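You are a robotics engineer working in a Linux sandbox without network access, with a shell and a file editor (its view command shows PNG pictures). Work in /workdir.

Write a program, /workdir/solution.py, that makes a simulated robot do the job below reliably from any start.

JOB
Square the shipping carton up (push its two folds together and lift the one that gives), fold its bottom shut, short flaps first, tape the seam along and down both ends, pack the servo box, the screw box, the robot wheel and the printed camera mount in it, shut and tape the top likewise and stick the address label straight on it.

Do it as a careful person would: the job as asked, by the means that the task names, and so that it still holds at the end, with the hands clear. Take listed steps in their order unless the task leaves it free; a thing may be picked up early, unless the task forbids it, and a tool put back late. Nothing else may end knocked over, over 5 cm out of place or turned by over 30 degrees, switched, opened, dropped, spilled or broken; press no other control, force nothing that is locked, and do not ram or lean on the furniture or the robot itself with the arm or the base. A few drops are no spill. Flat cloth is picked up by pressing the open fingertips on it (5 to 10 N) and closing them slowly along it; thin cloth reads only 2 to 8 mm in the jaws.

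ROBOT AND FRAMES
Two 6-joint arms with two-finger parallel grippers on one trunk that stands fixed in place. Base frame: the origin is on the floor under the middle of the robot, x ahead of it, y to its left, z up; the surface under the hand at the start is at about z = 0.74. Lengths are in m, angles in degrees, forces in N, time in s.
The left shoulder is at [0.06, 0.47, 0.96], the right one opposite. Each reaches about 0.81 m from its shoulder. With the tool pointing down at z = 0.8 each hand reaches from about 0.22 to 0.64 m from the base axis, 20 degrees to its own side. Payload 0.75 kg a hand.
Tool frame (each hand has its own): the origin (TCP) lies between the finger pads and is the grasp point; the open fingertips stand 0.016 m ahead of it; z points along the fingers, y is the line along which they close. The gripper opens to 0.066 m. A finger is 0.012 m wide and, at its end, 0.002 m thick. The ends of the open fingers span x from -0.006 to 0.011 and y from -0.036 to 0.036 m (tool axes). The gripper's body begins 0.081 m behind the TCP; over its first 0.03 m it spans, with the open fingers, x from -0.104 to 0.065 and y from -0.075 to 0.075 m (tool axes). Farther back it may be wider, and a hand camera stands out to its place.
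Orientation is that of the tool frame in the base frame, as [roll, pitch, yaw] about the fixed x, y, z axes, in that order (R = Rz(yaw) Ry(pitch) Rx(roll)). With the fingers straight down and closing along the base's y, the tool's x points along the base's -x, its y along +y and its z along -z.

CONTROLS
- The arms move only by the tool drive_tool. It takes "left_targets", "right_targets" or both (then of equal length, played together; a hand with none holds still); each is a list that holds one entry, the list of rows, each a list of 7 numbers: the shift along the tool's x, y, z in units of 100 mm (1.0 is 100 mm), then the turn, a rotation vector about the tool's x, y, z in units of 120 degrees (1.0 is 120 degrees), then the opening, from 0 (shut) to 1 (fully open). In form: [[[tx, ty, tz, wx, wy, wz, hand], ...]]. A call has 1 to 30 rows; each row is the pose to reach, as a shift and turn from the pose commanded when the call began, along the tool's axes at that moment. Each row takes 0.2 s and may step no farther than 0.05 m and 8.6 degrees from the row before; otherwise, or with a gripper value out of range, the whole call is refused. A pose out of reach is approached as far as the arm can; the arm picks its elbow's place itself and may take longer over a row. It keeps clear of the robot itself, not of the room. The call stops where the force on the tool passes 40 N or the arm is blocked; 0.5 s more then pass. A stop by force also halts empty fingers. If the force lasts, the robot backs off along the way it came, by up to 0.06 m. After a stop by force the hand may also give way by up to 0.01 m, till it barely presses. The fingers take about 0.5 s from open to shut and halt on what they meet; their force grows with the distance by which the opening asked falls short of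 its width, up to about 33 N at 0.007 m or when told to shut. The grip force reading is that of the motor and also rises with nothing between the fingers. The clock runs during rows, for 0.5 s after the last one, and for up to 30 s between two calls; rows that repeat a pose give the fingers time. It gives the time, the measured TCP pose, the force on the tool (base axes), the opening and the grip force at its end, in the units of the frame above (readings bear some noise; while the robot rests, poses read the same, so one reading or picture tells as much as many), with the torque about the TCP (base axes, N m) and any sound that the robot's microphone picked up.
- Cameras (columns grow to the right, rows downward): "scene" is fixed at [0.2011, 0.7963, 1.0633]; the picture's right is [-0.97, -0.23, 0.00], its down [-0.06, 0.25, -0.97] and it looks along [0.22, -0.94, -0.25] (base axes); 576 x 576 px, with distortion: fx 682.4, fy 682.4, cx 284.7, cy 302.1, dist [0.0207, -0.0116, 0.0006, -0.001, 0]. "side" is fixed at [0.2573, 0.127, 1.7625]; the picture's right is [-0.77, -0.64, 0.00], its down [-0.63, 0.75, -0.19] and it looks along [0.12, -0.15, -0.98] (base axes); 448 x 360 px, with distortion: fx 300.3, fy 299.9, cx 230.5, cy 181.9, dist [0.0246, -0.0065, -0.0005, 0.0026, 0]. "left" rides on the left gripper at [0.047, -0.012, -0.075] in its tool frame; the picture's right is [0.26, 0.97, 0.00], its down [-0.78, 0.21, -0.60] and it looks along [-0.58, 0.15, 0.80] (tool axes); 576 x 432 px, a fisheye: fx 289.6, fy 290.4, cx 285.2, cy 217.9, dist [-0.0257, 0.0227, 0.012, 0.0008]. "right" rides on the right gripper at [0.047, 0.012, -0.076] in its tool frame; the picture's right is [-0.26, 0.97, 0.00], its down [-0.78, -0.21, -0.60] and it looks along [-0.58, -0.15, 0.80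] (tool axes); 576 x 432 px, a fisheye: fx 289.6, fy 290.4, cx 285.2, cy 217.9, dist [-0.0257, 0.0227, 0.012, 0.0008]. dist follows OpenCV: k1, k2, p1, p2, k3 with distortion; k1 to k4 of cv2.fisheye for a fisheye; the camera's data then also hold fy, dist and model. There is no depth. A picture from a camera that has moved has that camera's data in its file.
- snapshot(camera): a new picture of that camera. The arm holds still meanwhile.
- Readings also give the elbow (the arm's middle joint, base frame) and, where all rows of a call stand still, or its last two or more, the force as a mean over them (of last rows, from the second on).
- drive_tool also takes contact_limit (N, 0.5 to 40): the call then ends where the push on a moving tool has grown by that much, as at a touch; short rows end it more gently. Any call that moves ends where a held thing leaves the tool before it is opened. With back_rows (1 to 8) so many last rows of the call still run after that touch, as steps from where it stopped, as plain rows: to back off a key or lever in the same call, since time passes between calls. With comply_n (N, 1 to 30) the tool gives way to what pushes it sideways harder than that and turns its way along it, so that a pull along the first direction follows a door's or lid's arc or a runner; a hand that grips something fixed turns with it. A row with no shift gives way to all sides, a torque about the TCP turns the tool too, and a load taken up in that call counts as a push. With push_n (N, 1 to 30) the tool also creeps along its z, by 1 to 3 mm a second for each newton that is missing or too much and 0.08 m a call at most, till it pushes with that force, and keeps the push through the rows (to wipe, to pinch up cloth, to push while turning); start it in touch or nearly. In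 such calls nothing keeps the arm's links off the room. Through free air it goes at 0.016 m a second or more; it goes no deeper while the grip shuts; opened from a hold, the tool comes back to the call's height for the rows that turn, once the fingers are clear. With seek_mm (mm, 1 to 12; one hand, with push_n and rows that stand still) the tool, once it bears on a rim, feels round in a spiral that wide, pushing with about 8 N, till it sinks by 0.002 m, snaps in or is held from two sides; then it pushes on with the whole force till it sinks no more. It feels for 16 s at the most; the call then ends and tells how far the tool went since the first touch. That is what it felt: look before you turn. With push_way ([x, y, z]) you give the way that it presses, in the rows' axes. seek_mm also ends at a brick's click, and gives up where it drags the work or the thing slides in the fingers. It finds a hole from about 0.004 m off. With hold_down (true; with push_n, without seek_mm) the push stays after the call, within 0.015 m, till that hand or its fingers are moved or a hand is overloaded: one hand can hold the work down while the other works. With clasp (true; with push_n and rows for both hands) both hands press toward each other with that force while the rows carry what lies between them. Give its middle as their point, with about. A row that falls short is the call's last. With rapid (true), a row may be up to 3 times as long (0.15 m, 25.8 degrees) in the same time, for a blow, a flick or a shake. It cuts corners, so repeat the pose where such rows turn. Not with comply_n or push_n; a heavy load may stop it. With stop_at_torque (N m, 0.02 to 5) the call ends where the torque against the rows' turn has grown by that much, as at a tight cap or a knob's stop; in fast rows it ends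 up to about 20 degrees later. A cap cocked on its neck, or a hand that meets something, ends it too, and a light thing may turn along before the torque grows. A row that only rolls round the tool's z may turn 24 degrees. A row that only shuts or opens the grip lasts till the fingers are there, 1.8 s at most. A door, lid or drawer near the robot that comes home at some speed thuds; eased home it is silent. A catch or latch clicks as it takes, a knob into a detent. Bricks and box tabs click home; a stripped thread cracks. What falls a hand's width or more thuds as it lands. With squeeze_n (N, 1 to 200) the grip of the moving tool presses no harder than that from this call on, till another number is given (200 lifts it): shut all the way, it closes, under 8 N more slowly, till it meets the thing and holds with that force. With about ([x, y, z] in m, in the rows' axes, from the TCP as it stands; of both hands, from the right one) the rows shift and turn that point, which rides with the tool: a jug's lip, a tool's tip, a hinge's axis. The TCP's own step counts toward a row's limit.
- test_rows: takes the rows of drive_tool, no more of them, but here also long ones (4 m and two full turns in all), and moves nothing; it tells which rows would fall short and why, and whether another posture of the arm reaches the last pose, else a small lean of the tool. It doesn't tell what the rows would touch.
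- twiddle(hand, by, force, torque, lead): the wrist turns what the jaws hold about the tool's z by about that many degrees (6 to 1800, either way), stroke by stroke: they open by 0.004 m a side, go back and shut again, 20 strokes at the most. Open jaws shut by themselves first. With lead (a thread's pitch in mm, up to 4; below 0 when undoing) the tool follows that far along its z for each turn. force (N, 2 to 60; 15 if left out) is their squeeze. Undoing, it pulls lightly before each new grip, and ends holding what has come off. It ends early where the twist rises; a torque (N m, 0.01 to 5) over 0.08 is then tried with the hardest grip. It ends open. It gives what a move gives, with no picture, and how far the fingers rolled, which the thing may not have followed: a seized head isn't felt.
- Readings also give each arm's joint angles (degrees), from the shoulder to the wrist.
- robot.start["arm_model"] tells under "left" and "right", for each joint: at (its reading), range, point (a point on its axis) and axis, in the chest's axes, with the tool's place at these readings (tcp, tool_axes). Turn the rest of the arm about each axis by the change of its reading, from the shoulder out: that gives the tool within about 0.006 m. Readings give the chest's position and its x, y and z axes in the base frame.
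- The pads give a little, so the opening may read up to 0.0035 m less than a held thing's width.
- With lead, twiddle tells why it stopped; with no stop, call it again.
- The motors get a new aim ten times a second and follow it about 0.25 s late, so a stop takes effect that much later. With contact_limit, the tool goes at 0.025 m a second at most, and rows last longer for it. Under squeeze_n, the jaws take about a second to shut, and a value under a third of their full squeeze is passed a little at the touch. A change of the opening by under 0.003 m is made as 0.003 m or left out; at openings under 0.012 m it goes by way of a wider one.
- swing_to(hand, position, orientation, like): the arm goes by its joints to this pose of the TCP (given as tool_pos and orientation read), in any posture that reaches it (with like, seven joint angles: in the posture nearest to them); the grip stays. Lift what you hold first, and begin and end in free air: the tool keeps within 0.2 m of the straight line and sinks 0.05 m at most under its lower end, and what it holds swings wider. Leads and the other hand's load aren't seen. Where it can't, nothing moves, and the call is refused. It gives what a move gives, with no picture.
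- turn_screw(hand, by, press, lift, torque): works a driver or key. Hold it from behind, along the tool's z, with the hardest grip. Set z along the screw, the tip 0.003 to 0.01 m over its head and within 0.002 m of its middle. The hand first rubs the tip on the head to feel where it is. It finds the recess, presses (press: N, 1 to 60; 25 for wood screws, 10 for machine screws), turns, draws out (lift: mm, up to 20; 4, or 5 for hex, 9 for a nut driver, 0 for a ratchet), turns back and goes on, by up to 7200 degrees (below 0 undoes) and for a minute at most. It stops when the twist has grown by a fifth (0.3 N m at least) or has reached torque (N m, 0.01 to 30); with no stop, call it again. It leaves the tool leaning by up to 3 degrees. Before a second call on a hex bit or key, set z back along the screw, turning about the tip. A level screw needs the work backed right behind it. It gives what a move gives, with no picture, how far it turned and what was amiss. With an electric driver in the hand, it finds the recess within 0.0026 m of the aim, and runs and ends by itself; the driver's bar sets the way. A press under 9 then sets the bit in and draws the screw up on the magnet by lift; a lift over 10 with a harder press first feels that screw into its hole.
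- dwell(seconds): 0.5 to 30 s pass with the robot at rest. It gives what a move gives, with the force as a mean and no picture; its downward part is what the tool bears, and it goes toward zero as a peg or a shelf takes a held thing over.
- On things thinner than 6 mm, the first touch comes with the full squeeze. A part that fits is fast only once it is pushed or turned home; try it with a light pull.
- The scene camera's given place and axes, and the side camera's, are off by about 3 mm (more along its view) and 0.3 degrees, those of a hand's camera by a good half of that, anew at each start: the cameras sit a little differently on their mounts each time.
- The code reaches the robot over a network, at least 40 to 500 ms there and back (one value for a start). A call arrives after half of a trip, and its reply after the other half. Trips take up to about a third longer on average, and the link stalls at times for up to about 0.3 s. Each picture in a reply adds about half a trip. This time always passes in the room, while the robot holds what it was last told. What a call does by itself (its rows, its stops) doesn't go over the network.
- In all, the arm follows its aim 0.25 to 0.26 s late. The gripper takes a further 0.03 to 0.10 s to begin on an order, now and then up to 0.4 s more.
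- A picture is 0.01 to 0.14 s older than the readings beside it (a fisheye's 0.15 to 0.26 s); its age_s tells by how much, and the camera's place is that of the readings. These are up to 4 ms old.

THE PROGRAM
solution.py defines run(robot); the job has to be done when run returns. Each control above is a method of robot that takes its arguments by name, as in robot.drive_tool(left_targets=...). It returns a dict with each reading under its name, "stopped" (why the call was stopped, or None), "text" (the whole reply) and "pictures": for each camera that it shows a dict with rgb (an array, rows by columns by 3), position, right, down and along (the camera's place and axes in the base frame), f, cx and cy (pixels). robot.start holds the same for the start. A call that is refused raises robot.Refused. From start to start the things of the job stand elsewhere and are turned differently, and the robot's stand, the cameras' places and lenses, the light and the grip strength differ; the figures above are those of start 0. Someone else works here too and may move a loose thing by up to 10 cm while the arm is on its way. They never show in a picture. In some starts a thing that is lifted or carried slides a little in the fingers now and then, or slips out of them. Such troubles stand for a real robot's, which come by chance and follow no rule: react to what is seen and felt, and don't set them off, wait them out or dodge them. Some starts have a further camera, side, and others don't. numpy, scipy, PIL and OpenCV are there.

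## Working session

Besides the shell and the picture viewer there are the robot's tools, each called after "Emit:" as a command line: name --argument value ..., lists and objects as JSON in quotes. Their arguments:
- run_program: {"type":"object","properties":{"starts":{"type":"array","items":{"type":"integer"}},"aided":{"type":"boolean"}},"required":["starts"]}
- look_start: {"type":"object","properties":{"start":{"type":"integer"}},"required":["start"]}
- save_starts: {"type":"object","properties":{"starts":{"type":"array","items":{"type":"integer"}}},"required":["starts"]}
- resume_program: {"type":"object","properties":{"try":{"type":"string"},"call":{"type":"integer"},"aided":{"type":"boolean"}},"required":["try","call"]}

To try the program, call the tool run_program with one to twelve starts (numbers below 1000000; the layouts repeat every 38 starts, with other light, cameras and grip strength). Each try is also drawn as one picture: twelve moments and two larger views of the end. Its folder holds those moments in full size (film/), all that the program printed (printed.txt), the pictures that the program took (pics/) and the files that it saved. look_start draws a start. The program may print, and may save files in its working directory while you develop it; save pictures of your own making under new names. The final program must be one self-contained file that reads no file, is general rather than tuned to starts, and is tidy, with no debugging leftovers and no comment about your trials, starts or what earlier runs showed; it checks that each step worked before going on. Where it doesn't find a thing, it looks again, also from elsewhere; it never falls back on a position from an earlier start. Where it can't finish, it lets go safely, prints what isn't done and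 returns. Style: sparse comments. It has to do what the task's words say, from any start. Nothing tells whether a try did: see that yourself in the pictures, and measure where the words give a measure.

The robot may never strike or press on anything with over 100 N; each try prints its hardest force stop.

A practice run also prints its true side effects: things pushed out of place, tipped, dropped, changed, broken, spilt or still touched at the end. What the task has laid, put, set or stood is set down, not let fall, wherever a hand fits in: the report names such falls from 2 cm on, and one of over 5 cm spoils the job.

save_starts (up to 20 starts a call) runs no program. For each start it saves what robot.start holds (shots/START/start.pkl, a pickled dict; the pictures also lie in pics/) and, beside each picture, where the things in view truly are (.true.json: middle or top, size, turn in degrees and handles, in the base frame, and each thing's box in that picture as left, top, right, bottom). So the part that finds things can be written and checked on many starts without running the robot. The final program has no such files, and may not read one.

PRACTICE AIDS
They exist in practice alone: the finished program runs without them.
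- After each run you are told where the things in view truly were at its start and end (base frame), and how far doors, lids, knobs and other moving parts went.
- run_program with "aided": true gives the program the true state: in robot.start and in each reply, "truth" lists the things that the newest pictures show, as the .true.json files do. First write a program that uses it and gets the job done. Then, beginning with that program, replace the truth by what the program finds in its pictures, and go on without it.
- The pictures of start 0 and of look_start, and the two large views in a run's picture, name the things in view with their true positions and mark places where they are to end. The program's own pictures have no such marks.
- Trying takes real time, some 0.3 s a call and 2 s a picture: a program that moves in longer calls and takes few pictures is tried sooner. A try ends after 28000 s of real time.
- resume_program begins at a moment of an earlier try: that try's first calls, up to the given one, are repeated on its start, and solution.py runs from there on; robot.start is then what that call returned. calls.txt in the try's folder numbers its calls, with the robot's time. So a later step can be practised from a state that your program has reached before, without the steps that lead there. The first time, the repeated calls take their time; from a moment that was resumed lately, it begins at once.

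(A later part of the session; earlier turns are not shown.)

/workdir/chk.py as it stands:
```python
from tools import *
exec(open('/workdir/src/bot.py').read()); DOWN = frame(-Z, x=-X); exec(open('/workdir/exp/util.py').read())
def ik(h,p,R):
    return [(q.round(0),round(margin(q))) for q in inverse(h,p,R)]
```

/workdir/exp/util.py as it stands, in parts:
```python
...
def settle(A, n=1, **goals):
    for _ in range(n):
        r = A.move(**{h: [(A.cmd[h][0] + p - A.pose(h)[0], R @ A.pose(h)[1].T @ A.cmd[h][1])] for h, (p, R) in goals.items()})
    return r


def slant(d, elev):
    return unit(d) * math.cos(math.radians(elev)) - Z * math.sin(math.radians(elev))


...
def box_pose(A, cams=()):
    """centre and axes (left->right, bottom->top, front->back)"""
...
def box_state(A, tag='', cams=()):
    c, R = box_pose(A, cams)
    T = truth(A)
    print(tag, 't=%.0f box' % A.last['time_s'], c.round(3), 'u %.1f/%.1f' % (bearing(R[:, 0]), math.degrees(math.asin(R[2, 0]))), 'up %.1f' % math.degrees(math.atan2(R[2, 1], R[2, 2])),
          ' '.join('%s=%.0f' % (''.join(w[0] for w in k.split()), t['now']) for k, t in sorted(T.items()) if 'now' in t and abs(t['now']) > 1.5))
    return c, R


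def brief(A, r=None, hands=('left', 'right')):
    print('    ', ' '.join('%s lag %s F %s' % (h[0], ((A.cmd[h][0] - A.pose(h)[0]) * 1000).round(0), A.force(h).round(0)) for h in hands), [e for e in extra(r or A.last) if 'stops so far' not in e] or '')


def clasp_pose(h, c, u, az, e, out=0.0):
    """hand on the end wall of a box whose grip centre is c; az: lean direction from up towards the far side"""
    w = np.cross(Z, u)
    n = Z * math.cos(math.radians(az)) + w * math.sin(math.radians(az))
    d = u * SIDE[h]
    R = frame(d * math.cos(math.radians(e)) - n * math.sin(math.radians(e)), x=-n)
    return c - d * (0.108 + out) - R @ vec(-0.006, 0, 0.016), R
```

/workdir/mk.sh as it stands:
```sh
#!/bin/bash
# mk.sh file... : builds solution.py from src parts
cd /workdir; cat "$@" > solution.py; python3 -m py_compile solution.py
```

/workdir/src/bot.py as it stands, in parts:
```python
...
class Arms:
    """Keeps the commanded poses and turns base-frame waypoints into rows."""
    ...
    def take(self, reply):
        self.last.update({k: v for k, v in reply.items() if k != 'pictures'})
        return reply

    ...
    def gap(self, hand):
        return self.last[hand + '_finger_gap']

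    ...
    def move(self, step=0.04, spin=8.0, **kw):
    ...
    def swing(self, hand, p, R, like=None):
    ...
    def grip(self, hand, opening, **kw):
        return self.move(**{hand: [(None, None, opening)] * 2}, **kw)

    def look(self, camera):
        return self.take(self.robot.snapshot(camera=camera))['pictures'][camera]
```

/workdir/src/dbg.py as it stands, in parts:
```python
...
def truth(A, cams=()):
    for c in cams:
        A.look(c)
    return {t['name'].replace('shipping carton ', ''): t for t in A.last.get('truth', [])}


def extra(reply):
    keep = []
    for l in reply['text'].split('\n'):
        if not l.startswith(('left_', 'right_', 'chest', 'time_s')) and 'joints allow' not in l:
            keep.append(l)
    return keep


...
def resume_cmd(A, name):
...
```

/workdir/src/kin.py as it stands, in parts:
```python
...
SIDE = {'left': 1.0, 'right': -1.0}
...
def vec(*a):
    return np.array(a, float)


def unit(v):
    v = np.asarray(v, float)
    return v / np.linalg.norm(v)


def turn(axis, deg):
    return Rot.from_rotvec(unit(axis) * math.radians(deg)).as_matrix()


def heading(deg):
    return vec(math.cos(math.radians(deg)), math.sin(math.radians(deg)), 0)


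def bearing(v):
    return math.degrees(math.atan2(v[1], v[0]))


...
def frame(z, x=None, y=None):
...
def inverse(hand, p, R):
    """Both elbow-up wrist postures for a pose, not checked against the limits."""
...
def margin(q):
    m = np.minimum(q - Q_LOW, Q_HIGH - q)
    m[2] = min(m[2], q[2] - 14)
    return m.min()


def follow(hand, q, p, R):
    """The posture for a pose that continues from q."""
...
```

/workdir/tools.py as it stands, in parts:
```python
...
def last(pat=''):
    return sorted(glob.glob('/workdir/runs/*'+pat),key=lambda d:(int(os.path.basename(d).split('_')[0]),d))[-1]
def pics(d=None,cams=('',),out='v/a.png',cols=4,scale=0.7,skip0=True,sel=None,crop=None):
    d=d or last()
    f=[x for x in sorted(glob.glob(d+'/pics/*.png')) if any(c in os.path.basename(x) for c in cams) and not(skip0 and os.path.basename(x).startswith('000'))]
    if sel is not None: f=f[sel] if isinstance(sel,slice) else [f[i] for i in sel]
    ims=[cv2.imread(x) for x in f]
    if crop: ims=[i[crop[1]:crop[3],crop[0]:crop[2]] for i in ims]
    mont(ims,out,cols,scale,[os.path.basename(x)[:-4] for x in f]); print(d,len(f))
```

```bash
cd /workdir; cat >> exp/util.py <<'EOF'


def posture(h, poses):
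    best = (-1e9, None)
    for q0 in inverse(h, *poses[0][:2]):
        q, m = q0, margin(q0)
        for pose in poses[1:]:
            q = follow(h, q, *pose[:2])
            if q is None:
                m = -999; break
            m = min(m, margin(q))
        if m > best[0]:
            best = (m, q0)
    return best


def swing_for(A, h, poses):
    m, q = posture(h, poses)
    print('swing', h, 'margin %.0f' % m, None if q is None else q.round(0))
    try:
        A.swing(h, *poses[0][:2], q)
    except A.robot.Refused as e:
        print('refused', e); raise
EOF
cat > exp/e12.py <<'EOF'


def run(robot):
    A = Arms(robot)
    resume_cmd(A, '023_start1')
    c, R = box_state(A, 'start', ['side'])
    u0 = heading(bearing(R[:, 0]))
    A.move(left=[(A.cmd['left'][0] + vec(0, 0.03, 0.15), None, 1)], right=[(A.cmd['right'][0] + vec(0, -0.03, 0.05), None, 1)])
    c1 = vec(0.38, -0.18, 0.868)
    path = []
    for t in np.linspace(0, 1, 9):
        cc = c + (c1 - c) * t + Z * 0.05 * math.sin(math.pi * t) ** 0.6
        path.append((cc, heading(bearing(u0) * (1 - t) - 95 * t), -45 + 90 * t))
    for h in SIDE:
        pre = clasp_pose(h, c + 0.10 * Z, u0, -45, 25, 0.03)
        swing_for(A, h, [pre] + [clasp_pose(h, *k, 25) for k in path])
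    goal = {h: clasp_pose(h, c, u0, -45, 25, 0.02) for h in SIDE}
    A.move(**{h: [goal[h]] for h in SIDE}); brief(A)
    off = {h: A.cmd[h][0] - A.pose(h)[0] for h in SIDE}
    def both(k, out):
        return {h: (clasp_pose(h, *k, 25, out)[0] + off[h] * vec(0, 0, 1), clasp_pose(h, *k, 25, out)[1]) for h in SIDE}
    b = both(path[0], -0.016)
    A.move(**{h: [b[h]] for h in SIDE}, step=0.01); brief(A); box_state(A, 'clasped'); A.look('scene')
    for i in range(1, 9):
        b = both(path[i], -0.016)
        A.move(**{h: [b[h]] for h in SIDE}, step=0.02); brief(A); box_state(A, 'k%d' % i)
        if i == 4: A.look('scene')
    b = both((c1 - 0.008 * Z,) + path[-1][1:], -0.016)
    A.move(**{h: [b[h]] for h in SIDE}, step=0.02); brief(A); box_state(A, 'down')
    b = both((c1 - 0.004 * Z,) + path[-1][1:], 0.04)
    A.move(**{h: [b[h]] for h in SIDE}, step=0.015); brief(A); box_state(A, 'free', ['scene', 'side'])
EOF
./mk.sh src/kin.py src/bot.py src/cam.py src/dbg.py exp/util.py exp/e12.py
```

```text
(no output)
```

Emit:
resume_program --try "023_start1" --call 64 --aided true

```text
start 1: the program ran to its end; ended at 92 s after 20 calls; force stops 0; side effects: none; picture: runs/024_start1/film.png
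truly, at the start (base frame, m): shipping carton middle [0.392, -0.043, 0.742], turned -77.0 degrees; servo box middle [0.318, 0.176, 0.754], turned -115.0 degrees; shipping carton inside top [0.349, -0.053, 0.818], turned -77.0 degrees; screw box middle [0.414, 0.184, 0.756], turned -37.0 degrees; robot wheel middle [0.418, 0.288, 0.751], turned 68.0 degrees; printed camera mount middle [0.33, 0.297, 0.757], turned 37.0 degrees; address label middle [0.592, 0.253, 0.815], turned -87.0 degrees; shipping carton left bottom flap middle [0.303, -0.032, 0.748], turned to 0.0 degrees (shut 90.0, open 0.0); shipping carton front bottom flap middle [0.305, -0.062, 0.742], turned to 0.0 degrees (shut 90.0, open 0.0); shipping carton left wall middle [0.385, -0.013, 0.748], turned to 2.0 degrees (shut 90.0, open 0.0); shipping carton back bottom flap middle [0.339, -0.208, 0.751], turned to 0.0 degrees (shut 90.0, open 0.0); shipping carton back wall middle [0.425, -0.189, 0.751], turned to 178.0 degrees (shut 90.0, open 0.0); shipping carton right bottom flap middle [0.349, -0.237, 0.744], turned to -0.0 degrees (shut 90.0, open 0.0); shipping carton left top flap middle [0.468, 0.005, 0.748], turned to 0.0 degrees (shut 90.0, open 0.0); shipping carton front top flap middle [0.479, -0.023, 0.742], turned to 0.0 degrees (shut 90.0, open 0.0); shipping carton back top flap middle [0.512, -0.169, 0.751], turned to 0.0 degrees (shut 90.0, open 0.0)
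truly, at the end (base frame, m): shipping carton middle [0.443, -0.179, 0.742], turned -88.0 degrees; servo box middle [0.318, 0.176, 0.754], turned -115.0 degrees; shipping carton inside top [0.398, -0.18, 0.819], turned -88.0 degrees; screw box middle [0.414, 0.184, 0.756], turned -37.0 degrees; robot wheel middle [0.418, 0.288, 0.751], turned 68.0 degrees; printed camera mount middle [0.33, 0.297, 0.757], turned 37.0 degrees; address label middle [0.592, 0.253, 0.815], turned -87.0 degrees; shipping carton right bottom flap middle [0.361, -0.285, 0.818], turned to 1.4 degrees (shut 90.0, open 0.0); shipping carton left wall middle [0.44, -0.07, 0.819], turned to 91.9 degrees (shut 90.0, open 0.0); shipping carton left bottom flap middle [0.355, -0.073, 0.819], turned to 1.3 degrees (shut 90.0, open 0.0); shipping carton right wall middle [0.446, -0.283, 0.819], turned to 91.9 degrees (shut 90.0, open 0.0); shipping carton left top flap middle [0.525, -0.067, 0.819], turned to 0.0 degrees (shut 90.0, open 0.0); shipping carton back bottom flap middle [0.354, -0.176, 0.895], turned to 0.1 degrees (shut 90.0, open 0.0); shipping carton back wall middle [0.443, -0.174, 0.895], turned to 88.1 degrees (shut 90.0, open 0.0); shipping carton right top flap middle [0.531, -0.281, 0.819], turned to -0.0 degrees (shut 90.0, open 0.0); shipping carton front bottom flap middle [0.354, -0.182, 0.742], turned to -0.0 degrees (shut 90.0, open 0.0)
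truly, parts that move: shipping carton left bottom flap turns from 90 (shut) to 0 (open) degrees: 0 at the start, 0 to 3 on the way, 1.3 at the end; shipping carton front bottom flap turns from 90 (shut) to 0 (open) degrees: 0 at the start, 0 to 0 on the way, -0 at the end; shipping carton left wall turns from 90 (shut) to 0 (open) degrees: 2 at the start, 2 to 135 on the way, 91.9 at the end; shipping carton back bottom flap turns from 90 (shut) to 0 (open) degrees: 0 at the start, 0 to 0.1 on the way, 0.1 at the end; shipping carton back wall turns from 90 (shut) to 0 (open) degrees: 178 at the start, 45 to 178 on the way, 88.1 at the end; shipping carton right bottom flap turns from 90 (shut) to 0 (open) degrees: -0 at the start, -0 to 2.1 on the way, 1.4 at the end; shipping carton left top flap turns from 90 (shut) to 0 (open) degrees: 0 at the start, 0 to 0 on the way, 0 at the end; shipping carton front top flap turns from 90 (shut) to 0 (open) degrees: 0 at the start, 0 to 0.1 on the way, 0.1 at the end
start t=70 box [ 0.418 -0.058  0.818] u -77.8/-1.1 up -0.1 bw=94 lw=86 rw=86
swing left margin 15 [ 43.  17. 129. -25. -41. -34.]
swing right margin 22 [ 11.  25. 115. -89. -66.  -5.]
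     l lag [ 0. -5.  6.] F [-3.  4.  6.] r lag [3. 2. 6.] F [-5. -1.  4.] 
     l lag [ -7. -16.  11.] F [-6. 11.  3.] r lag [-8. 20. 12.] F [-0. -7. -2.] 
clasped t=80 box [ 0.419 -0.052  0.818] u -79.2/1.3 up -0.1 bw=85 lw=95 rw=95
     l lag [  1. -12.  24.] F [-0.  3. -8.] r lag [-3.  7. 13.] F [ 7. -2. -7.] 
k1 t=82 box [ 0.43  -0.061  0.84 ] u -85.1/-6.2 up 0.0 bw=66 lw=114 rw=114
     l lag [ 2. -9. 26.] F [-1.  2. -7.] r lag [-2.  4. 13.] F [ 6.  0. -6.] 
k2 t=83 box [ 0.432 -0.083  0.838] u -86.2/-5.0 up 0.0 bw=60 lw=120 rw=120
     l lag [ 0. -8. 22.] F [-3.  3. -4.] r lag [ 0.  3. 11.] F [ 6.  0. -5.] 
k3 t=84 box [ 0.428 -0.1    0.846] u -84.5/-8.6 up 0.0 bw=60 lw=120 rw=120
     l lag [ 1. -6. 11.] F [-8.  6.  2.] r lag [-0.  2. 11.] F [ 7.  1. -5.] 
k4 t=85 box [ 0.429 -0.113  0.858] u -84.1/-14.8 up 0.0 bw=59 lw=121 rw=121
     l lag [ 2. -6. 11.] F [-8.  8.  2.] r lag [-0.  3. 11.] F [ 6.  1. -5.] 
k5 t=86 box [ 0.433 -0.129  0.859] u -85.3/-15.7 up -0.0 bw=61 lw=119 rw=119
     l lag [ 1. -5. 11.] F [-8.  9.  2.] r lag [-1.  3.  5.] F [ 1. -1. -0.] 
k6 t=87 box [ 0.437 -0.145  0.862] u -86.8/-16.9 up 0.1 bw=61 lw=119 rw=119
     l lag [ 1. -6. 12.] F [-9.  8.  3.] r lag [-1.  2.  1.] F [ 1. -2.  2.] 
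k7 t=88 box [ 0.441 -0.158  0.863] u -86.3/-14.3 up 1.2 bw=61 lw=119 rw=119
     l lag [-2. -6. 11.] F [-10.  10.   4.] r lag [-0.  2.  2.] F [-2. -1.  3.] 
k8 t=89 box [ 0.445 -0.175  0.86 ] u -89.6/-16.5 up -0.0 bw=62 lw=118 rw=118
     l lag [-2. -6. 11.] F [-9. 11.  5.] r lag [2. 4. 2.] F [-4. -3.  4.] 
down t=90 box [ 0.445 -0.175  0.857] u -89.3/-14.6 up 0.1 bw=62 lbf=3 lw=118 rbf=2 rw=118
     l lag [ 2. -1. 23.] F [10. -8. -7.] r lag [ 2. -1.  6.] F [ 1.  0. -4.] 
free t=92 box [ 0.443 -0.176  0.819] u -88.3/0.5 up 0.0 bw=88 lw=92 rw=92
```

```bash
cd /workdir; python3 -c "
from tools import *
pics(cams=('scene',),cols=3,scale=1.0, sel=slice(-3,None))"
```

```text
/workdir/runs/024_start1 3
```

View /workdir/v/a.png

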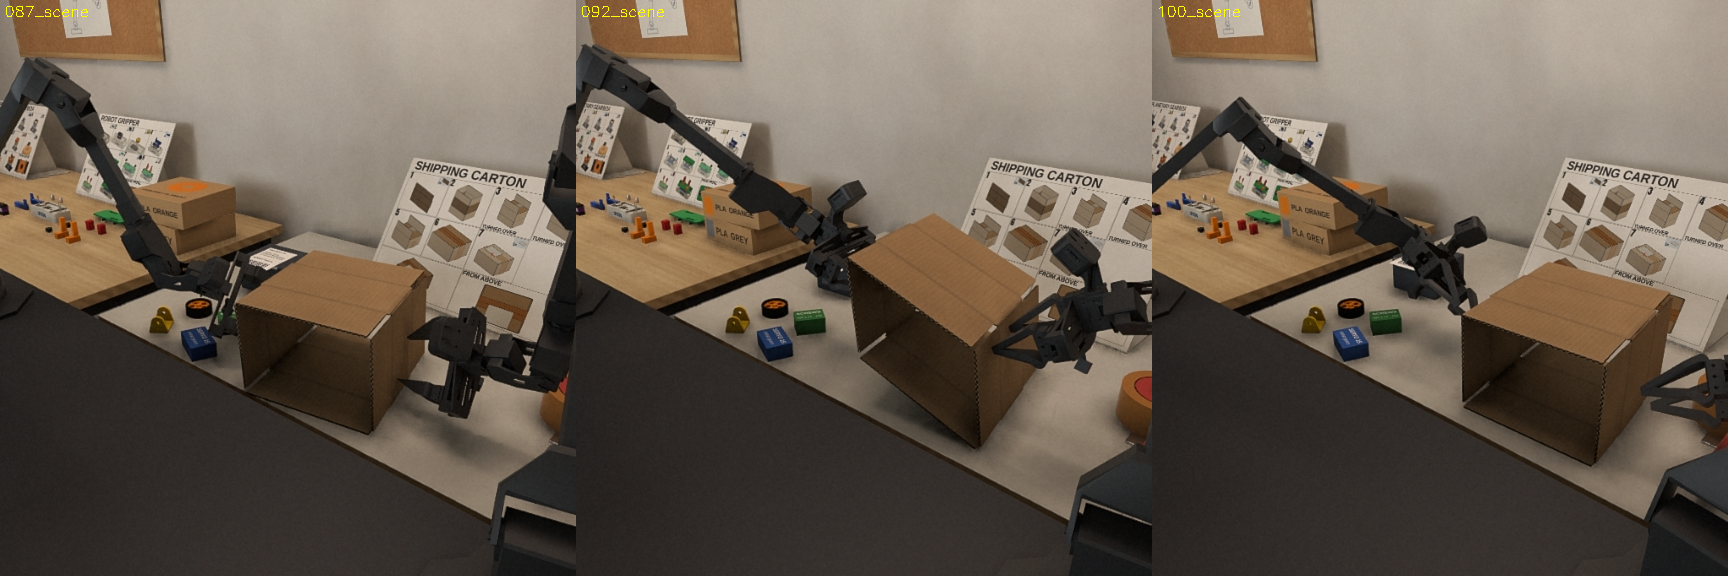

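```bash
cd /workdir; cat > exp/e12.py <<'EOF'


def run(robot):
    A = Arms(robot)
    resume_cmd(A, '023_start1')
    c, R = box_state(A, 'start', ['side'])
    u0 = heading(bearing(R[:, 0]))
    A.move(left=[(A.cmd['left'][0] + vec(0, 0.03, 0.15), None, 1)], right=[(A.cmd['right'][0] + vec(0, -0.03, 0.05), None, 1)])
    c1 = vec(0.38, -0.18, 0.868)
    c0 = c + 0.005 * Z
    path = [(c0, u0, -45), (c0 + 0.03 * Z, u0, -45)]
    for t in np.linspace(0, 1, 7):
        cc = c0 + (c1 - c0) * t; cc[2] = 0.885 + 0.025 * min(1, t * 3) - 0.025 * max(0, t * 3 - 2)
        path.append((cc, heading(bearing(u0) * (1 - t) - 95 * t), -45 + 90 * t))
    for h in SIDE:
        pre = clasp_pose(h, c + 0.10 * Z, u0, -45, 25, 0.03)
        swing_for(A, h, [pre] + [clasp_pose(h, *k, 25) for k in path])
    goal = {h: clasp_pose(h, c0, u0, -45, 25, 0.02) for h in SIDE}
    A.move(**{h: [goal[h]] for h in SIDE}); brief(A)
    off = {h: 0.012 for h in SIDE}
    def both(k, out):
        return {h: [(clasp_pose(h, *k, 25, out)[0] + off[h] * Z, clasp_pose(h, *k, 25, out)[1])] for h in SIDE}
    A.move(**both(path[0], -0.0), step=0.01); brief(A); box_state(A, 'touch')
    OUT = -0.028
    A.move(**both(path[0], OUT), step=0.01); brief(A); box_state(A, 'clasped'); A.look('scene')
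    for i in range(1, len(path)):
        A.move(**both(path[i], OUT), step=0.02); brief(A); box_state(A, 'k%d' % i)
        if i == 5: A.look('scene')
    A.move(**both((c1 - 0.008 * Z,) + path[-1][1:], OUT), step=0.02); brief(A); box_state(A, 'down')
    A.move(**both((c1 - 0.004 * Z,) + path[-1][1:], 0.04), step=0.015); brief(A); box_state(A, 'free', ['scene', 'side'])
EOF
./mk.sh src/kin.py src/bot.py src/cam.py src/dbg.py exp/util.py exp/e12.py
```

```text
(no output)
```

Emit:
resume_program --try "023_start1" --call 64 --aided true

```text
start 1: the program ran to its end; ended at 94 s after 21 calls; force stops 0; side effects: order is still touched; picture: runs/025_start1/film.png
truly, at the start (base frame, m): shipping carton middle [0.392, -0.043, 0.742], turned -77.0 degrees; servo box middle [0.318, 0.176, 0.754], turned -115.0 degrees; shipping carton inside top [0.349, -0.053, 0.818], turned -77.0 degrees; screw box middle [0.414, 0.184, 0.756], turned -37.0 degrees; robot wheel middle [0.418, 0.288, 0.751], turned 68.0 degrees; printed camera mount middle [0.33, 0.297, 0.757], turned 37.0 degrees; address label middle [0.592, 0.253, 0.815], turned -87.0 degrees; shipping carton left bottom flap middle [0.303, -0.032, 0.748], turned to 0.0 degrees (shut 90.0, open 0.0); shipping carton front bottom flap middle [0.305, -0.062, 0.742], turned to 0.0 degrees (shut 90.0, open 0.0); shipping carton left wall middle [0.385, -0.013, 0.748], turned to 2.0 degrees (shut 90.0, open 0.0); shipping carton back bottom flap middle [0.339, -0.208, 0.751], turned to 0.0 degrees (shut 90.0, open 0.0); shipping carton back wall middle [0.425, -0.189, 0.751], turned to 178.0 degrees (shut 90.0, open 0.0); shipping carton right bottom flap middle [0.349, -0.237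, 0.744], turned to -0.0 degrees (shut 90.0, open 0.0); shipping carton left top flap middle [0.468, 0.005, 0.748], turned to 0.0 degrees (shut 90.0, open 0.0); shipping carton front top flap middle [0.479, -0.023, 0.742], turned to 0.0 degrees (shut 90.0, open 0.0); shipping carton back top flap middle [0.512, -0.169, 0.751], turned to 0.0 degrees (shut 90.0, open 0.0)
truly, at the end (base frame, m): shipping carton middle [0.441, -0.107, 0.792], turned -92.0 degrees; servo box middle [0.318, 0.176, 0.754], turned -115.0 degrees; screw box middle [0.414, 0.184, 0.756], turned -37.0 degrees; robot wheel middle [0.418, 0.288, 0.751], turned 68.0 degrees; printed camera mount middle [0.33, 0.297, 0.757], turned 37.0 degrees; address label middle [0.592, 0.253, 0.815], turned -87.0 degrees; shipping carton left bottom flap middle [0.357, -0.068, 0.896], turned to 0.0 degrees (shut 90.0, open 0.0); shipping carton left wall middle [0.442, -0.071, 0.896], turned to 70.7 degrees (shut 90.0, open 0.0); shipping carton right bottom flap middle [0.352, -0.254, 0.792], turned to 0.8 degrees (shut 90.0, open 0.0); shipping carton front bottom flap middle [0.352, -0.105, 0.793], turned to 1.1 degrees (shut 90.0, open 0.0); shipping carton back bottom flap middle [0.349, -0.218, 0.896], turned to 0.0 degrees (shut 90.0, open 0.0); shipping carton right wall middle [0.437, -0.257, 0.792], turned to 70.7 degrees (shut 90.0, open 0.0); shipping carton left top flap middle [0.527, -0.073, 0.896], turned to 0.0 degrees (shut 90.0, open 0.0); shipping carton back wall middle [0.438, -0.22, 0.896], turned to 109.3 degrees (shut 90.0, open 0.0); shipping carton right top flap middle [0.522, -0.259, 0.792], turned to -0.0 degrees (shut 90.0, open 0.0); red tape gun middle [0.498, -0.405, 0.769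], turned -5.0 degrees
truly, parts that move: shipping carton left bottom flap turns from 90 (shut) to 0 (open) degrees: 0 at the start, -0.4 to 0 on the way, 0 at the end; shipping carton front bottom flap turns from 90 (shut) to 0 (open) degrees: 0 at the start, 0 to 1.1 on the way, 1.1 at the end; shipping carton left wall turns from 90 (shut) to 0 (open) degrees: 2 at the start, 2 to 130 on the way, 70.7 at the end; shipping carton back bottom flap turns from 90 (shut) to 0 (open) degrees: 0 at the start, 0 to 0 on the way, 0 at the end; shipping carton back wall turns from 90 (shut) to 0 (open) degrees: 178 at the start, 50 to 178 on the way, 109.3 at the end; shipping carton right bottom flap turns from 90 (shut) to 0 (open) degrees: -0 at the start, -0.2 to 0.8 on the way, 0.8 at the end; shipping carton left top flap turns from 90 (shut) to 0 (open) degrees: 0 at the start, 0 to 0 on the way, 0 at the end; shipping carton front top flap turns from 90 (shut) to 0 (open) degrees: 0 at the start, 0 to 1.6 on the way, 1.2 at the end
start t=70 box [ 0.418 -0.058  0.818] u -77.8/-1.1 up -0.1 bw=94 lw=86 rw=86
swing left margin 17 [ 43.  17. 129. -25. -41. -34.]
swing right margin 21 [ 11.  25. 115. -89. -66.  -5.]
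     l lag [ 0. -5.  6.] F [-4.  4.  6.] r lag [3. 1. 5.] F [-5. -1.  4.] 
     l lag [ 4. -6. 16.] F [-3.  2. -5.] r lag [ 3.  4. 15.] F [ 6.  0. -7.] 
touch t=80 box [ 0.416 -0.048  0.819] u -77.5/-0.7 up 0.1 bw=92 lw=88 rw=88
     l lag [-1. -8.  9.] F [-4.  7.  4.] r lag [ 5.  5. 15.] F [-1. -2. -4.] 
clasped t=81 box [ 0.44  -0.039  0.869] u -93.6/-18.0 up -1.4 bw=51 lw=129 rw=129
     l lag [-2. -6. 19.] F [ 5. -5. -9.] r lag [ 1.  3. 15.] F [ 6.  1. -8.] 
k1 t=83 box [ 0.441 -0.04   0.882] u -91.1/-27.3 up 0.1 bw=50 lw=130 rw=130
     l lag [-3. -5. 19.] F [ 5. -5. -8.] r lag [ 0.  3. 15.] F [ 8.  1. -7.] 
k2 t=84 box [ 0.449 -0.042  0.897] u -87.7/-37.9 up -1.7 bw=50 lw=130 rw=130
     l lag [ 3. -6. 25.] F [-1.  1. -7.] r lag [ 1.  1. 13.] F [ 7.  2. -6.] 
k3 t=85 box [ 0.45  -0.061  0.9  ] u -86.5/-35.3 up -6.0 bw=50 lw=130 rw=130
     l lag [ 3. -5. 16.] F [-5.  5. -1.] r lag [ 2.  3. 14.] F [ 4.  2. -5.] 
k4 t=86 box [ 0.448 -0.085  0.908] u -89.5/-39.7 up -8.5 bw=51 lw=129 rw=129
     l lag [ 3. -4. 11.] F [-7.  7.  2.] r lag [ 1.  2. 13.] F [ 7.  2. -7.] 
k5 t=87 box [ 0.444 -0.109  0.904] u -89.1/-41.2 up -5.2 bw=51 lw=129 rw=129
     l lag [ 3. -4. 11.] F [-8.  6.  2.] r lag [1. 2. 9.] F [ 5. -0. -5.] 
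k6 t=88 box [ 0.445 -0.133  0.903] u -90.4/-41.7 up -3.7 bw=53 ftf=2 lw=127 rw=127
     l lag [ 3. -3. 11.] F [-9.  8.  2.] r lag [-1.  2.  2.] F [1. 0. 2.] 
k7 t=89 box [ 0.446 -0.154  0.899] u -86.8/-46.1 up 1.1 bw=56 lw=124 rw=124
     l lag [-2. -2. -3.] F [-8. 11. 10.] r lag [-6.  4. -0.] F [ 2. -3.  5.] 
k8 t=90 box [ 0.444 -0.183  0.899] u -90.7/-54.6 up 3.2 bw=60 lw=120 rw=120
     l lag [ -7.  -1. -28.] F [-9. 14. 22.] r lag [-10.  22.  -9.] F [ -7. -20.  24.] 
down t=91 box [ 0.449 -0.191  0.891] u -92.1/-57.5 up 0.5 bw=68 lw=112 rw=112
     l lag [ 2. -2. 24.] F [10. -8. -8.] r lag [-0.  0.  2.] F [2. 0. 2.] 
free t=93 box [ 0.439 -0.164  0.844] u -91.6/-33.9 up 0.0 bw=109 lw=71 rw=71
```

```bash
cd /workdir; python3 -c "
from tools import *
pics(cams=('scene','side'),cols=3,scale=1.0, sel=slice(-5,None))"
```

```text
/workdir/runs/025_start1 5
```

View /workdir/v/a.png

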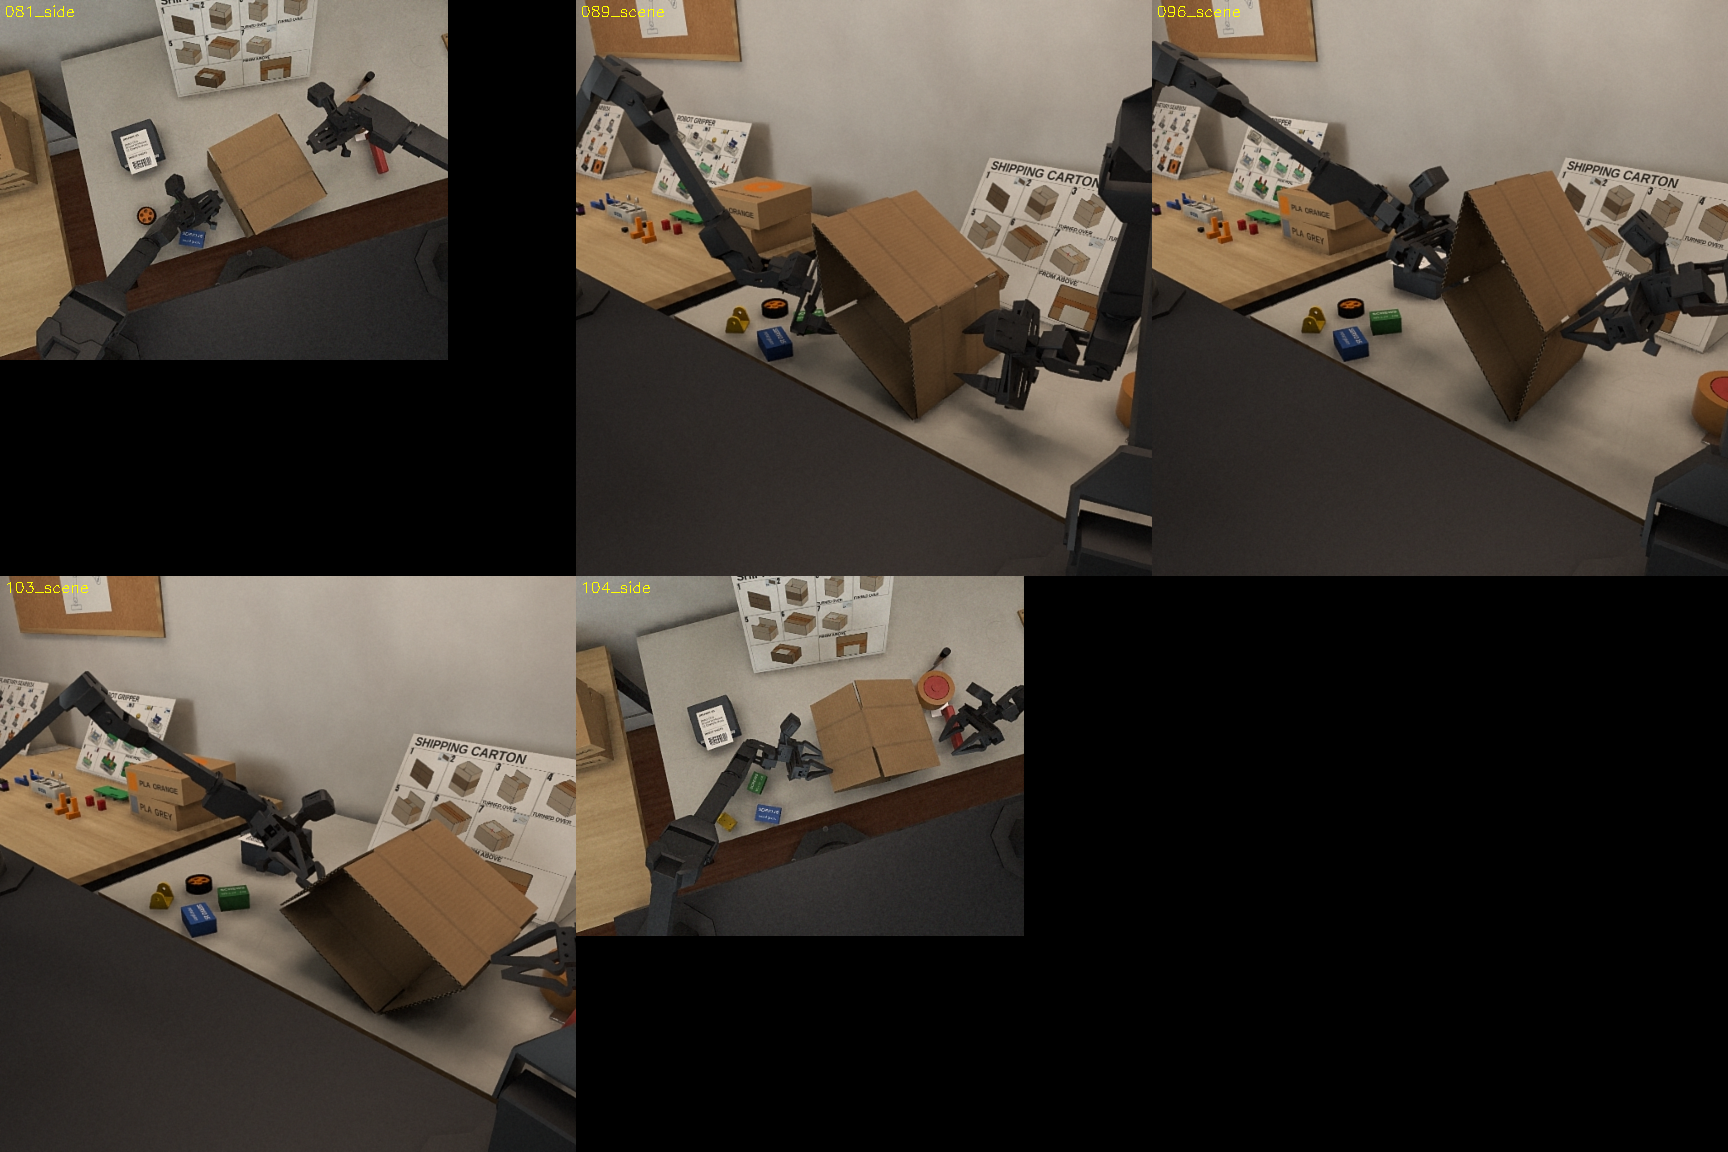

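```bash
cd /workdir
cat >> exp/util.py <<'EOF'


def tube_axes(u, tip):
    """box axes (left->right, bottom->top, front->back) tipped from lying (0) to bottom-up (90)"""
    return turn(u, -tip) @ np.column_stack([u, np.cross(Z, u), Z])


def stand_pose(c_xy, u, tip, e0, lift=0.0):
    R = tube_axes(u, tip)
    t = math.radians(tip)
    c = vec(c_xy[0], c_xy[1], 0.74 + 0.078 * math.cos(t) + 0.125 * math.sin(t) + lift)
    G = frame(slant(Y, e0), x=-Z)
    return c + R @ vec(0.1065, -0.113, 0.0), R @ G
EOF
python3 - <<'EOF'
from chk import *
print(tube_axes(-Y,90).round(2))
for e0 in (10,20,30,40):
  for flip in (0,1):
    for c0,a0 in (((.417,-.054),-78),((.52,-.25),-123),((.35,-.1),-63),((.43,0),-92),((.35,-.19),-81),((.38,-.06),-115)):
        P=[]
        for t in np.linspace(0,1,10):
            p,R=stand_pose(np.array(c0)*(1-t)+vec(.38,-.15)*t,heading(a0*(1-t)-90*t),90*t,e0)
            P.append((p,R@turn(Z,180*flip)))
        m,q=posture('right',P); print(round(m),end=' ')
    print('e0',e0,'flip',flip,q)
EOF
```

```text
[[ 0.  0.  1.]
 [-1.  0.  0.]
 [ 0. -1.  0.]]
-1 11 -10 19 -10 18 e0 10 flip 0 [ 90.7643  51.7382  93.3249 -63.0789  95.8998 148.769 ]
25 25 18 24 14 18 e0 10 flip 1 [ 90.7643  51.7382  93.3249 -63.0789  95.8998 -31.231 ]
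5 16 -15 25 -15 24 e0 20 flip 0 [ 89.7077  46.187   96.3084 -58.6614  88.1553 146.4011]
23 23 19 23 14 23 e0 20 flip 1 [ 89.7077  46.187   96.3084 -58.6614  88.1553 -33.5989]
13 20 -5 20 -19 20 e0 30 flip 0 [ 87.9433  40.8635  99.0805 -53.9653  80.4764 143.065 ]
20 20 20 20 13 20 e0 30 flip 1 [ 87.9433  40.8635  99.0805 -53.9653  80.4764 -36.935 ]
11 11 4 11 2 11 e0 40 flip 0 [ 85.4735  35.9281 101.5658 -48.6386  72.9728 138.5468]
11 11 11 11 11 11 e0 40 flip 1 [ 85.4735  35.9281 101.5658 -48.6386  72.9728 -41.4532]
```

```bash
cd /workdir; cat > exp/e13.py <<'EOF'


def run(robot):
    A = Arms(robot)
    resume_cmd(A, '023_start1')
    c, R = box_state(A, 'start', ['side'])
    a0 = bearing(R[:, 0]); a1 = -80; c1 = vec(0.38, -0.15)
    A.move(left=[(A.cmd['left'][0] + vec(0, 0.05, 0.2), None, 1)], right=[(A.cmd['right'][0] + vec(0, -0.03, 0.05), None, 0.7)])
    path = [stand_pose(c[:2] * (1 - t) + c1 * t, heading(a0 * (1 - t) + a1 * t), 90 * t, 30) for t in np.linspace(0, 1, 10)]
    p, Rg = path[0]
    w = np.cross(Z, heading(a0))
    pre = p - 0.05 * Rg[:, 2]
    A.move(right=[(A.cmd['right'][0] + vec(-0.05, -0.05, 0.05),)])
    swing_for(A, 'right', [(pre + 0.08 * Z + 0.06 * heading(a0), Rg)] + path)
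    A.move(right=[(pre, Rg)]); brief(A); settle(A, right=(pre, Rg)); brief(A)
    off = A.cmd['right'][0] - pre
    A.move(right=[(p + off, Rg)], step=0.02); brief(A); A.look('right')
    A.grip('right', 0); print('gap', A.gap('right')); box_state(A, 'pinched'); A.look('scene')
    for i in range(1, len(path)):
        A.move(right=[(path[i][0] + 0.008 * Z, path[i][1])], step=0.02); brief(A, None, ['right']); box_state(A, 'k%d' % i)
        if i == 5: A.look('scene')
    A.grip('right', 0.6); box_state(A, 'open')
    A.move(right=[(A.cmd['right'][0] - 0.05 * path[-1][1][:, 2],)]); box_state(A, 'free', ['scene', 'side'])
EOF
./mk.sh src/kin.py src/bot.py src/cam.py src/dbg.py exp/util.py exp/e13.py
```

```text
(no output)
```

Emit:
resume_program --try "023_start1" --call 64 --aided true

```text
start 1: the program ran to its end; ended at 94 s after 24 calls; force stops 0; side effects: none; picture: runs/026_start1/film.png
truly, at the start (base frame, m): shipping carton middle [0.392, -0.043, 0.742], turned -77.0 degrees; servo box middle [0.318, 0.176, 0.754], turned -115.0 degrees; shipping carton inside top [0.349, -0.053, 0.818], turned -77.0 degrees; screw box middle [0.414, 0.184, 0.756], turned -37.0 degrees; robot wheel middle [0.418, 0.288, 0.751], turned 68.0 degrees; printed camera mount middle [0.33, 0.297, 0.757], turned 37.0 degrees; address label middle [0.592, 0.253, 0.815], turned -87.0 degrees; shipping carton left bottom flap middle [0.303, -0.032, 0.748], turned to 0.0 degrees (shut 90.0, open 0.0); shipping carton front bottom flap middle [0.305, -0.062, 0.742], turned to 0.0 degrees (shut 90.0, open 0.0); shipping carton left wall middle [0.385, -0.013, 0.748], turned to 2.0 degrees (shut 90.0, open 0.0); shipping carton back bottom flap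 middle [0.339, -0.208, 0.751], turned to 0.0 degrees (shut 90.0, open 0.0); shipping carton back wall middle [0.425, -0.189, 0.751], turned to 178.0 degrees (shut 90.0, open 0.0); shipping carton right bottom flap middle [0.349, -0.237, 0.744], turned to -0.0 degrees (shut 90.0, open 0.0); shipping carton left top flap middle [0.468, 0.005, 0.748], turned to 0.0 degrees (shut 90.0, open 0.0); shipping carton front top flap middle [0.479, -0.023, 0.742], turned to 0.0 degrees (shut 90.0, open 0.0); shipping carton back top flap middle [0.512, -0.169, 0.751], turned to 0.0 degrees (shut 90.0, open 0.0)
truly, at the end (base frame, m): shipping carton middle [0.316, -0.168, 0.866], turned -85.0 degrees; servo box middle [0.318, 0.176, 0.754], turned -115.0 degrees; shipping carton inside top [0.392, -0.162, 0.911], turned -85.0 degrees; screw box middle [0.414, 0.184, 0.756], turned -37.0 degrees; robot wheel middle [0.418, 0.288, 0.751], turned 68.0 degrees; printed camera mount middle [0.33, 0.297, 0.757], turned 37.0 degrees; address label middle [0.592, 0.253, 0.815], turned -87.0 degrees; shipping carton right bottom flap middle [0.4, -0.258, 0.951], turned to 1.3 degrees (shut 90.0, open 0.0); shipping carton back bottom flap middle [0.466, -0.137, 0.955], turned to 0.0 degrees (shut 90.0, open 0.0); shipping carton front bottom flap middle [0.316, -0.168, 0.955], turned to 0.2 degrees (shut 90.0, open 0.0); shipping carton right wall middle [0.401, -0.259, 0.866], turned to 96.7 degrees (shut 90.0, open 0.0); shipping carton left bottom flap middle [0.381, -0.046, 0.951], turned to 0.0 degrees (shut 90.0, open 0.0); shipping carton back wall middle [0.466, -0.137, 0.866], turned to 83.3 degrees (shut 90.0, open 0.0); shipping carton left wall middle [0.381, -0.046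, 0.866], turned to 96.7 degrees (shut 90.0, open 0.0); shipping carton right top flap middle [0.4, -0.259, 0.782], turned to -0.0 degrees (shut 90.0, open 0.0); shipping carton back top flap middle [0.466, -0.137, 0.778], turned to 0.1 degrees (shut 90.0, open 0.0)
truly, parts that move: shipping carton left bottom flap turns from 90 (shut) to 0 (open) degrees: 0 at the start, 0 to 0 on the way, 0 at the end; shipping carton front bottom flap turns from 90 (shut) to 0 (open) degrees: 0 at the start, 0 to 0.2 on the way, 0.2 at the end; shipping carton left wall turns from 90 (shut) to 0 (open) degrees: 2 at the start, 2 to 97.5 on the way, 96.7 at the end; shipping carton back bottom flap turns from 90 (shut) to 0 (open) degrees: 0 at the start, 0 to 0 on the way, 0 at the end; shipping carton back wall turns from 90 (shut) to 0 (open) degrees: 178 at the start, 82.5 to 178 on the way, 83.3 at the end; shipping carton right bottom flap turns from 90 (shut) to 0 (open) degrees: -0 at the start, -2.1 to 2.3 on the way, 1.3 at the end; shipping carton left top flap turns from 90 (shut) to 0 (open) degrees: 0 at the start, 0 to 0 on the way, 0 at the end; shipping carton front top flap turns from 90 (shut) to 0 (open) degrees: 0 at the start, 0 to 6.1 on the way, 0.9 at the end
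start t=70 box [ 0.418 -0.058  0.818] u -77.8/-1.1 up -0.1 bw=94 lw=86 rw=86
swing right margin 12 [ 69.  -8. 152. -97.  47. 138.]
     l lag [-1. -1.  8.] F [ 1. -2. -4.] r lag [1. 5. 3.] F [-0. -5.  4.] 
     l lag [-1. -2.  8.] F [ 1. -2. -4.] r lag [1. 4. 4.] F [-1. -5.  2.] 
     l lag [-1. -2.  7.] F [ 1. -1. -4.] r lag [2. 3. 3.] F [-3. -4.  5.] 
gap 0.0024
pinched t=81 box [ 0.408 -0.036  0.819] u -75.4/1.0 up 0.1 bw=87 lw=93 rbf=-2 rw=93
     r lag [ 2.  2. 10.] F [ 2.  2. -7.] 
k1 t=82 box [ 0.404 -0.053  0.838] u -75.5/1.8 up -9.4 bw=87 lw=93 rw=93
     r lag [ 3.  5. 12.] F [-0.  2. -6.] 
k2 t=84 box [ 0.402 -0.071  0.854] u -76.3/1.4 up -19.5 bw=85 lw=95 rw=95
     r lag [ 4.  3. 12.] F [ 1.  0. -5.] 
k3 t=84 box [ 0.403 -0.085  0.868] u -77.4/1.4 up -29.3 bw=84 lw=96 rw=96
     r lag [ 4.  2. 12.] F [-1.  0. -4.] 
k4 t=86 box [ 0.402 -0.098  0.878] u -78.6/1.2 up -38.9 bw=84 lw=96 rw=96
     r lag [4. 3. 6.] F [-5. -4. -2.] 
k5 t=87 box [ 0.399 -0.112  0.886] u -79.0/1.8 up -49.0 bw=85 lw=95 rw=95
     r lag [4. 2. 6.] F [-6. -4. -3.] 
k6 t=88 box [ 0.396 -0.124  0.888] u -79.6/1.2 up -59.2 bw=84 lw=96 rw=96
     r lag [2. 2. 5.] F [-7. -4. -2.] 
k7 t=89 box [ 0.395 -0.135  0.884] u -80.5/1.5 up -69.4 bw=84 ftf=2 lw=96 rw=96
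     r lag [2. 1. 5.] F [-6. -5. -1.] 
k8 t=90 box [ 0.393 -0.145  0.877] u -81.6/1.1 up -79.4 bw=83 ftf=5 lw=97 rbf=2 rw=97
     r lag [2. 1. 3.] F [-8. -4.  1.] 
k9 t=91 box [ 0.389 -0.154  0.867] u -82.8/0.7 up -89.5 bw=82 ftf=6 lw=98 rbf=2 rw=98
open t=92 box [ 0.391 -0.153  0.866] u -82.6/0.7 up -90.3 bw=83 lw=97 rw=97
free t=93 box [ 0.39  -0.152  0.866] u -82.6/0.1 up -90.3 bw=83 lw=97 rw=97
```

```bash
cd /workdir
cat >> exp/util.py <<'EOF'


def tip_pose(tip, d, elev, flip=False):
    R = frame(slant(d, elev), x=(Z if flip else -Z) - unit(d) * (1e-3 if not flip else -1e-3))
    return tip - R[:, 2] * 0.016, R


def both_state(A, tag):
    T = truth(A); c, R = box_pose(A)
    print(tag, 't=%.0f box' % A.last['time_s'], c.round(3), 'u %.1f' % bearing(R[:, 0]), 'tilt %.1f' % math.degrees(math.acos(min(1, abs(R[2, 1])))),
          ' '.join('%s=%.0f' % (''.join(w[0] for w in k.split()), t['now']) for k, t in sorted(T.items()) if 'now' in t and abs(t['now']) > 1.5 and k not in ('back wall', 'right wall')),
          '|', ' '.join('%s %s' % (h[0], ((A.cmd[h][0] - A.pose(h)[0]) * 1000).round(0)) for h in SIDE), [e for e in extra(A.last) if 'stops so far' not in e] or '')
    return c, R
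EOF
cat > exp/e14.py <<'EOF'


def run(robot):
    A = Arms(robot)
    resume_cmd(A, '026_start1')
    c, R = box_state(A, 'start', ['side'])
    u = heading(bearing(R[:, 0])); w = np.cross(Z, u)
    top = vec(c[0], c[1], 0.74 + 0.176)
    def short(h, off, hh, el=50):
        d = u * SIDE[h]
        return tip_pose(top - d * (0.105 - off) + (hh + 0.008) * Z, d, el)
    way = [(-0.035, 0.05), (0.0, 0.05), (0.025, 0.043), (0.043, 0.022), (0.047, 0.0), (0.043, -0.025), (0.04, -0.035)]
    A.move(left=[(None, None, 0.5)], right=[(A.cmd['right'][0] + 0.03 * Z, None, 0.5)])
    for h in SIDE:
        swing_for(A, h, [short(h, -0.06, 0.11)] + [short(h, *k) for k in way])
    for k in way:
        A.move(**{h: [short(h, *k)] for h in SIDE}, step=0.015); both_state(A, str(k))
    A.look('scene')
    A.take(robot.dwell(seconds=5)); both_state(A, 'held')
    A.move(**{h: [short(h, 0.03, 0.03), short(h, -0.02, 0.11)] for h in SIDE}, step=0.02); both_state(A, 'free')
    c, R = box_pose(A, ['side']); top = vec(c[0], c[1], 0.74 + 0.176); u = heading(bearing(R[:, 0])); w = np.cross(Z, u)
    def long(h, off, hh, el=50):
        d = u * SIDE[h]; s = w * SIDE[h]
        return tip_pose(top - d * 0.018 - s * (0.075 - off) + (hh + 0.008) * Z, d, el) + (0,)
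    way = [(-0.045, 0.10), (-0.045, 0.05), (-0.01, 0.05), (0.02, 0.043), (0.04, 0.022), (0.047, 0.0), (0.047, -0.015), (0.047, -0.03)]
    for k in way:
        A.move(**{h: [long(h, *k)] for h in SIDE}, step=0.015); both_state(A, str(k))
    A.look('scene')
    A.take(robot.dwell(seconds=6)); both_state(A, 'held')
    A.move(**{h: [long(h, 0.03, 0.04), long(h, 0.0, 0.11)] for h in SIDE}, step=0.02); both_state(A, 'free')
    A.look('scene'); A.look('side')
EOF
./mk.sh src/kin.py src/bot.py src/cam.py src/dbg.py exp/util.py exp/e14.py; tail -1 runs/026_start1/calls.txt
python3 - <<'EOF'
from chk import *
top=vec(.39,-.152,.916); u=heading(-82.6); w=np.cross(Z,u)
for h in SIDE:
    d=u*SIDE[h]; s=w*SIDE[h]
    for p in (top-d*.165+.118*Z, top-d*.06-.03*Z, top-d*.018-s*.12+.108*Z, top-d*.018-s*.03-.02*Z):
        print(h, ik(h,*tip_pose(p,d,50)))
EOF
```

```text
88 93.7 s snapshot
left [(array([ 48.,  15.,  82.,  28.,  52., -46.]), 55), (array([  48.,   15.,   82., -152.,  -52.,  134.]), 23)]
left [(array([ 54.,  40.,  69.,  30.,  38., -46.]), 30), (array([  54.,   40.,   69., -150.,  -38.,  134.]), 25)]
left [(array([ 68.,  34.,  53.,  11.,  54., -18.]), 36), (array([  68.,   34.,   53., -169.,  -54.,  162.]), 6)]
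left [(array([ 59.,  45.,  58.,  23.,  42., -36.]), 25), (array([  59.,   45.,   58., -157.,  -42.,  144.]), 18)]
right [(array([   3.,    3.,   98.,   40.,   85., -101.]), 41), (array([   3.,    3.,   98., -140.,  -85.,   79.]), 20)]
right [(array([  19.,   15.,  112.,   50.,   56., -109.]), 55), (array([  19.,   15.,  112., -130.,  -56.,   71.]), 45)]
right [(array([ 21.,  30.,  60.,  39.,  81., -80.]), 40), (array([  21.,   30.,   60., -141.,  -81.,  100.]), 24)]
right [(array([  24.,   20.,  102.,   48.,   56., -101.]), 50), (array([  24.,   20.,  102., -132.,  -56.,   79.]), 43)]
```

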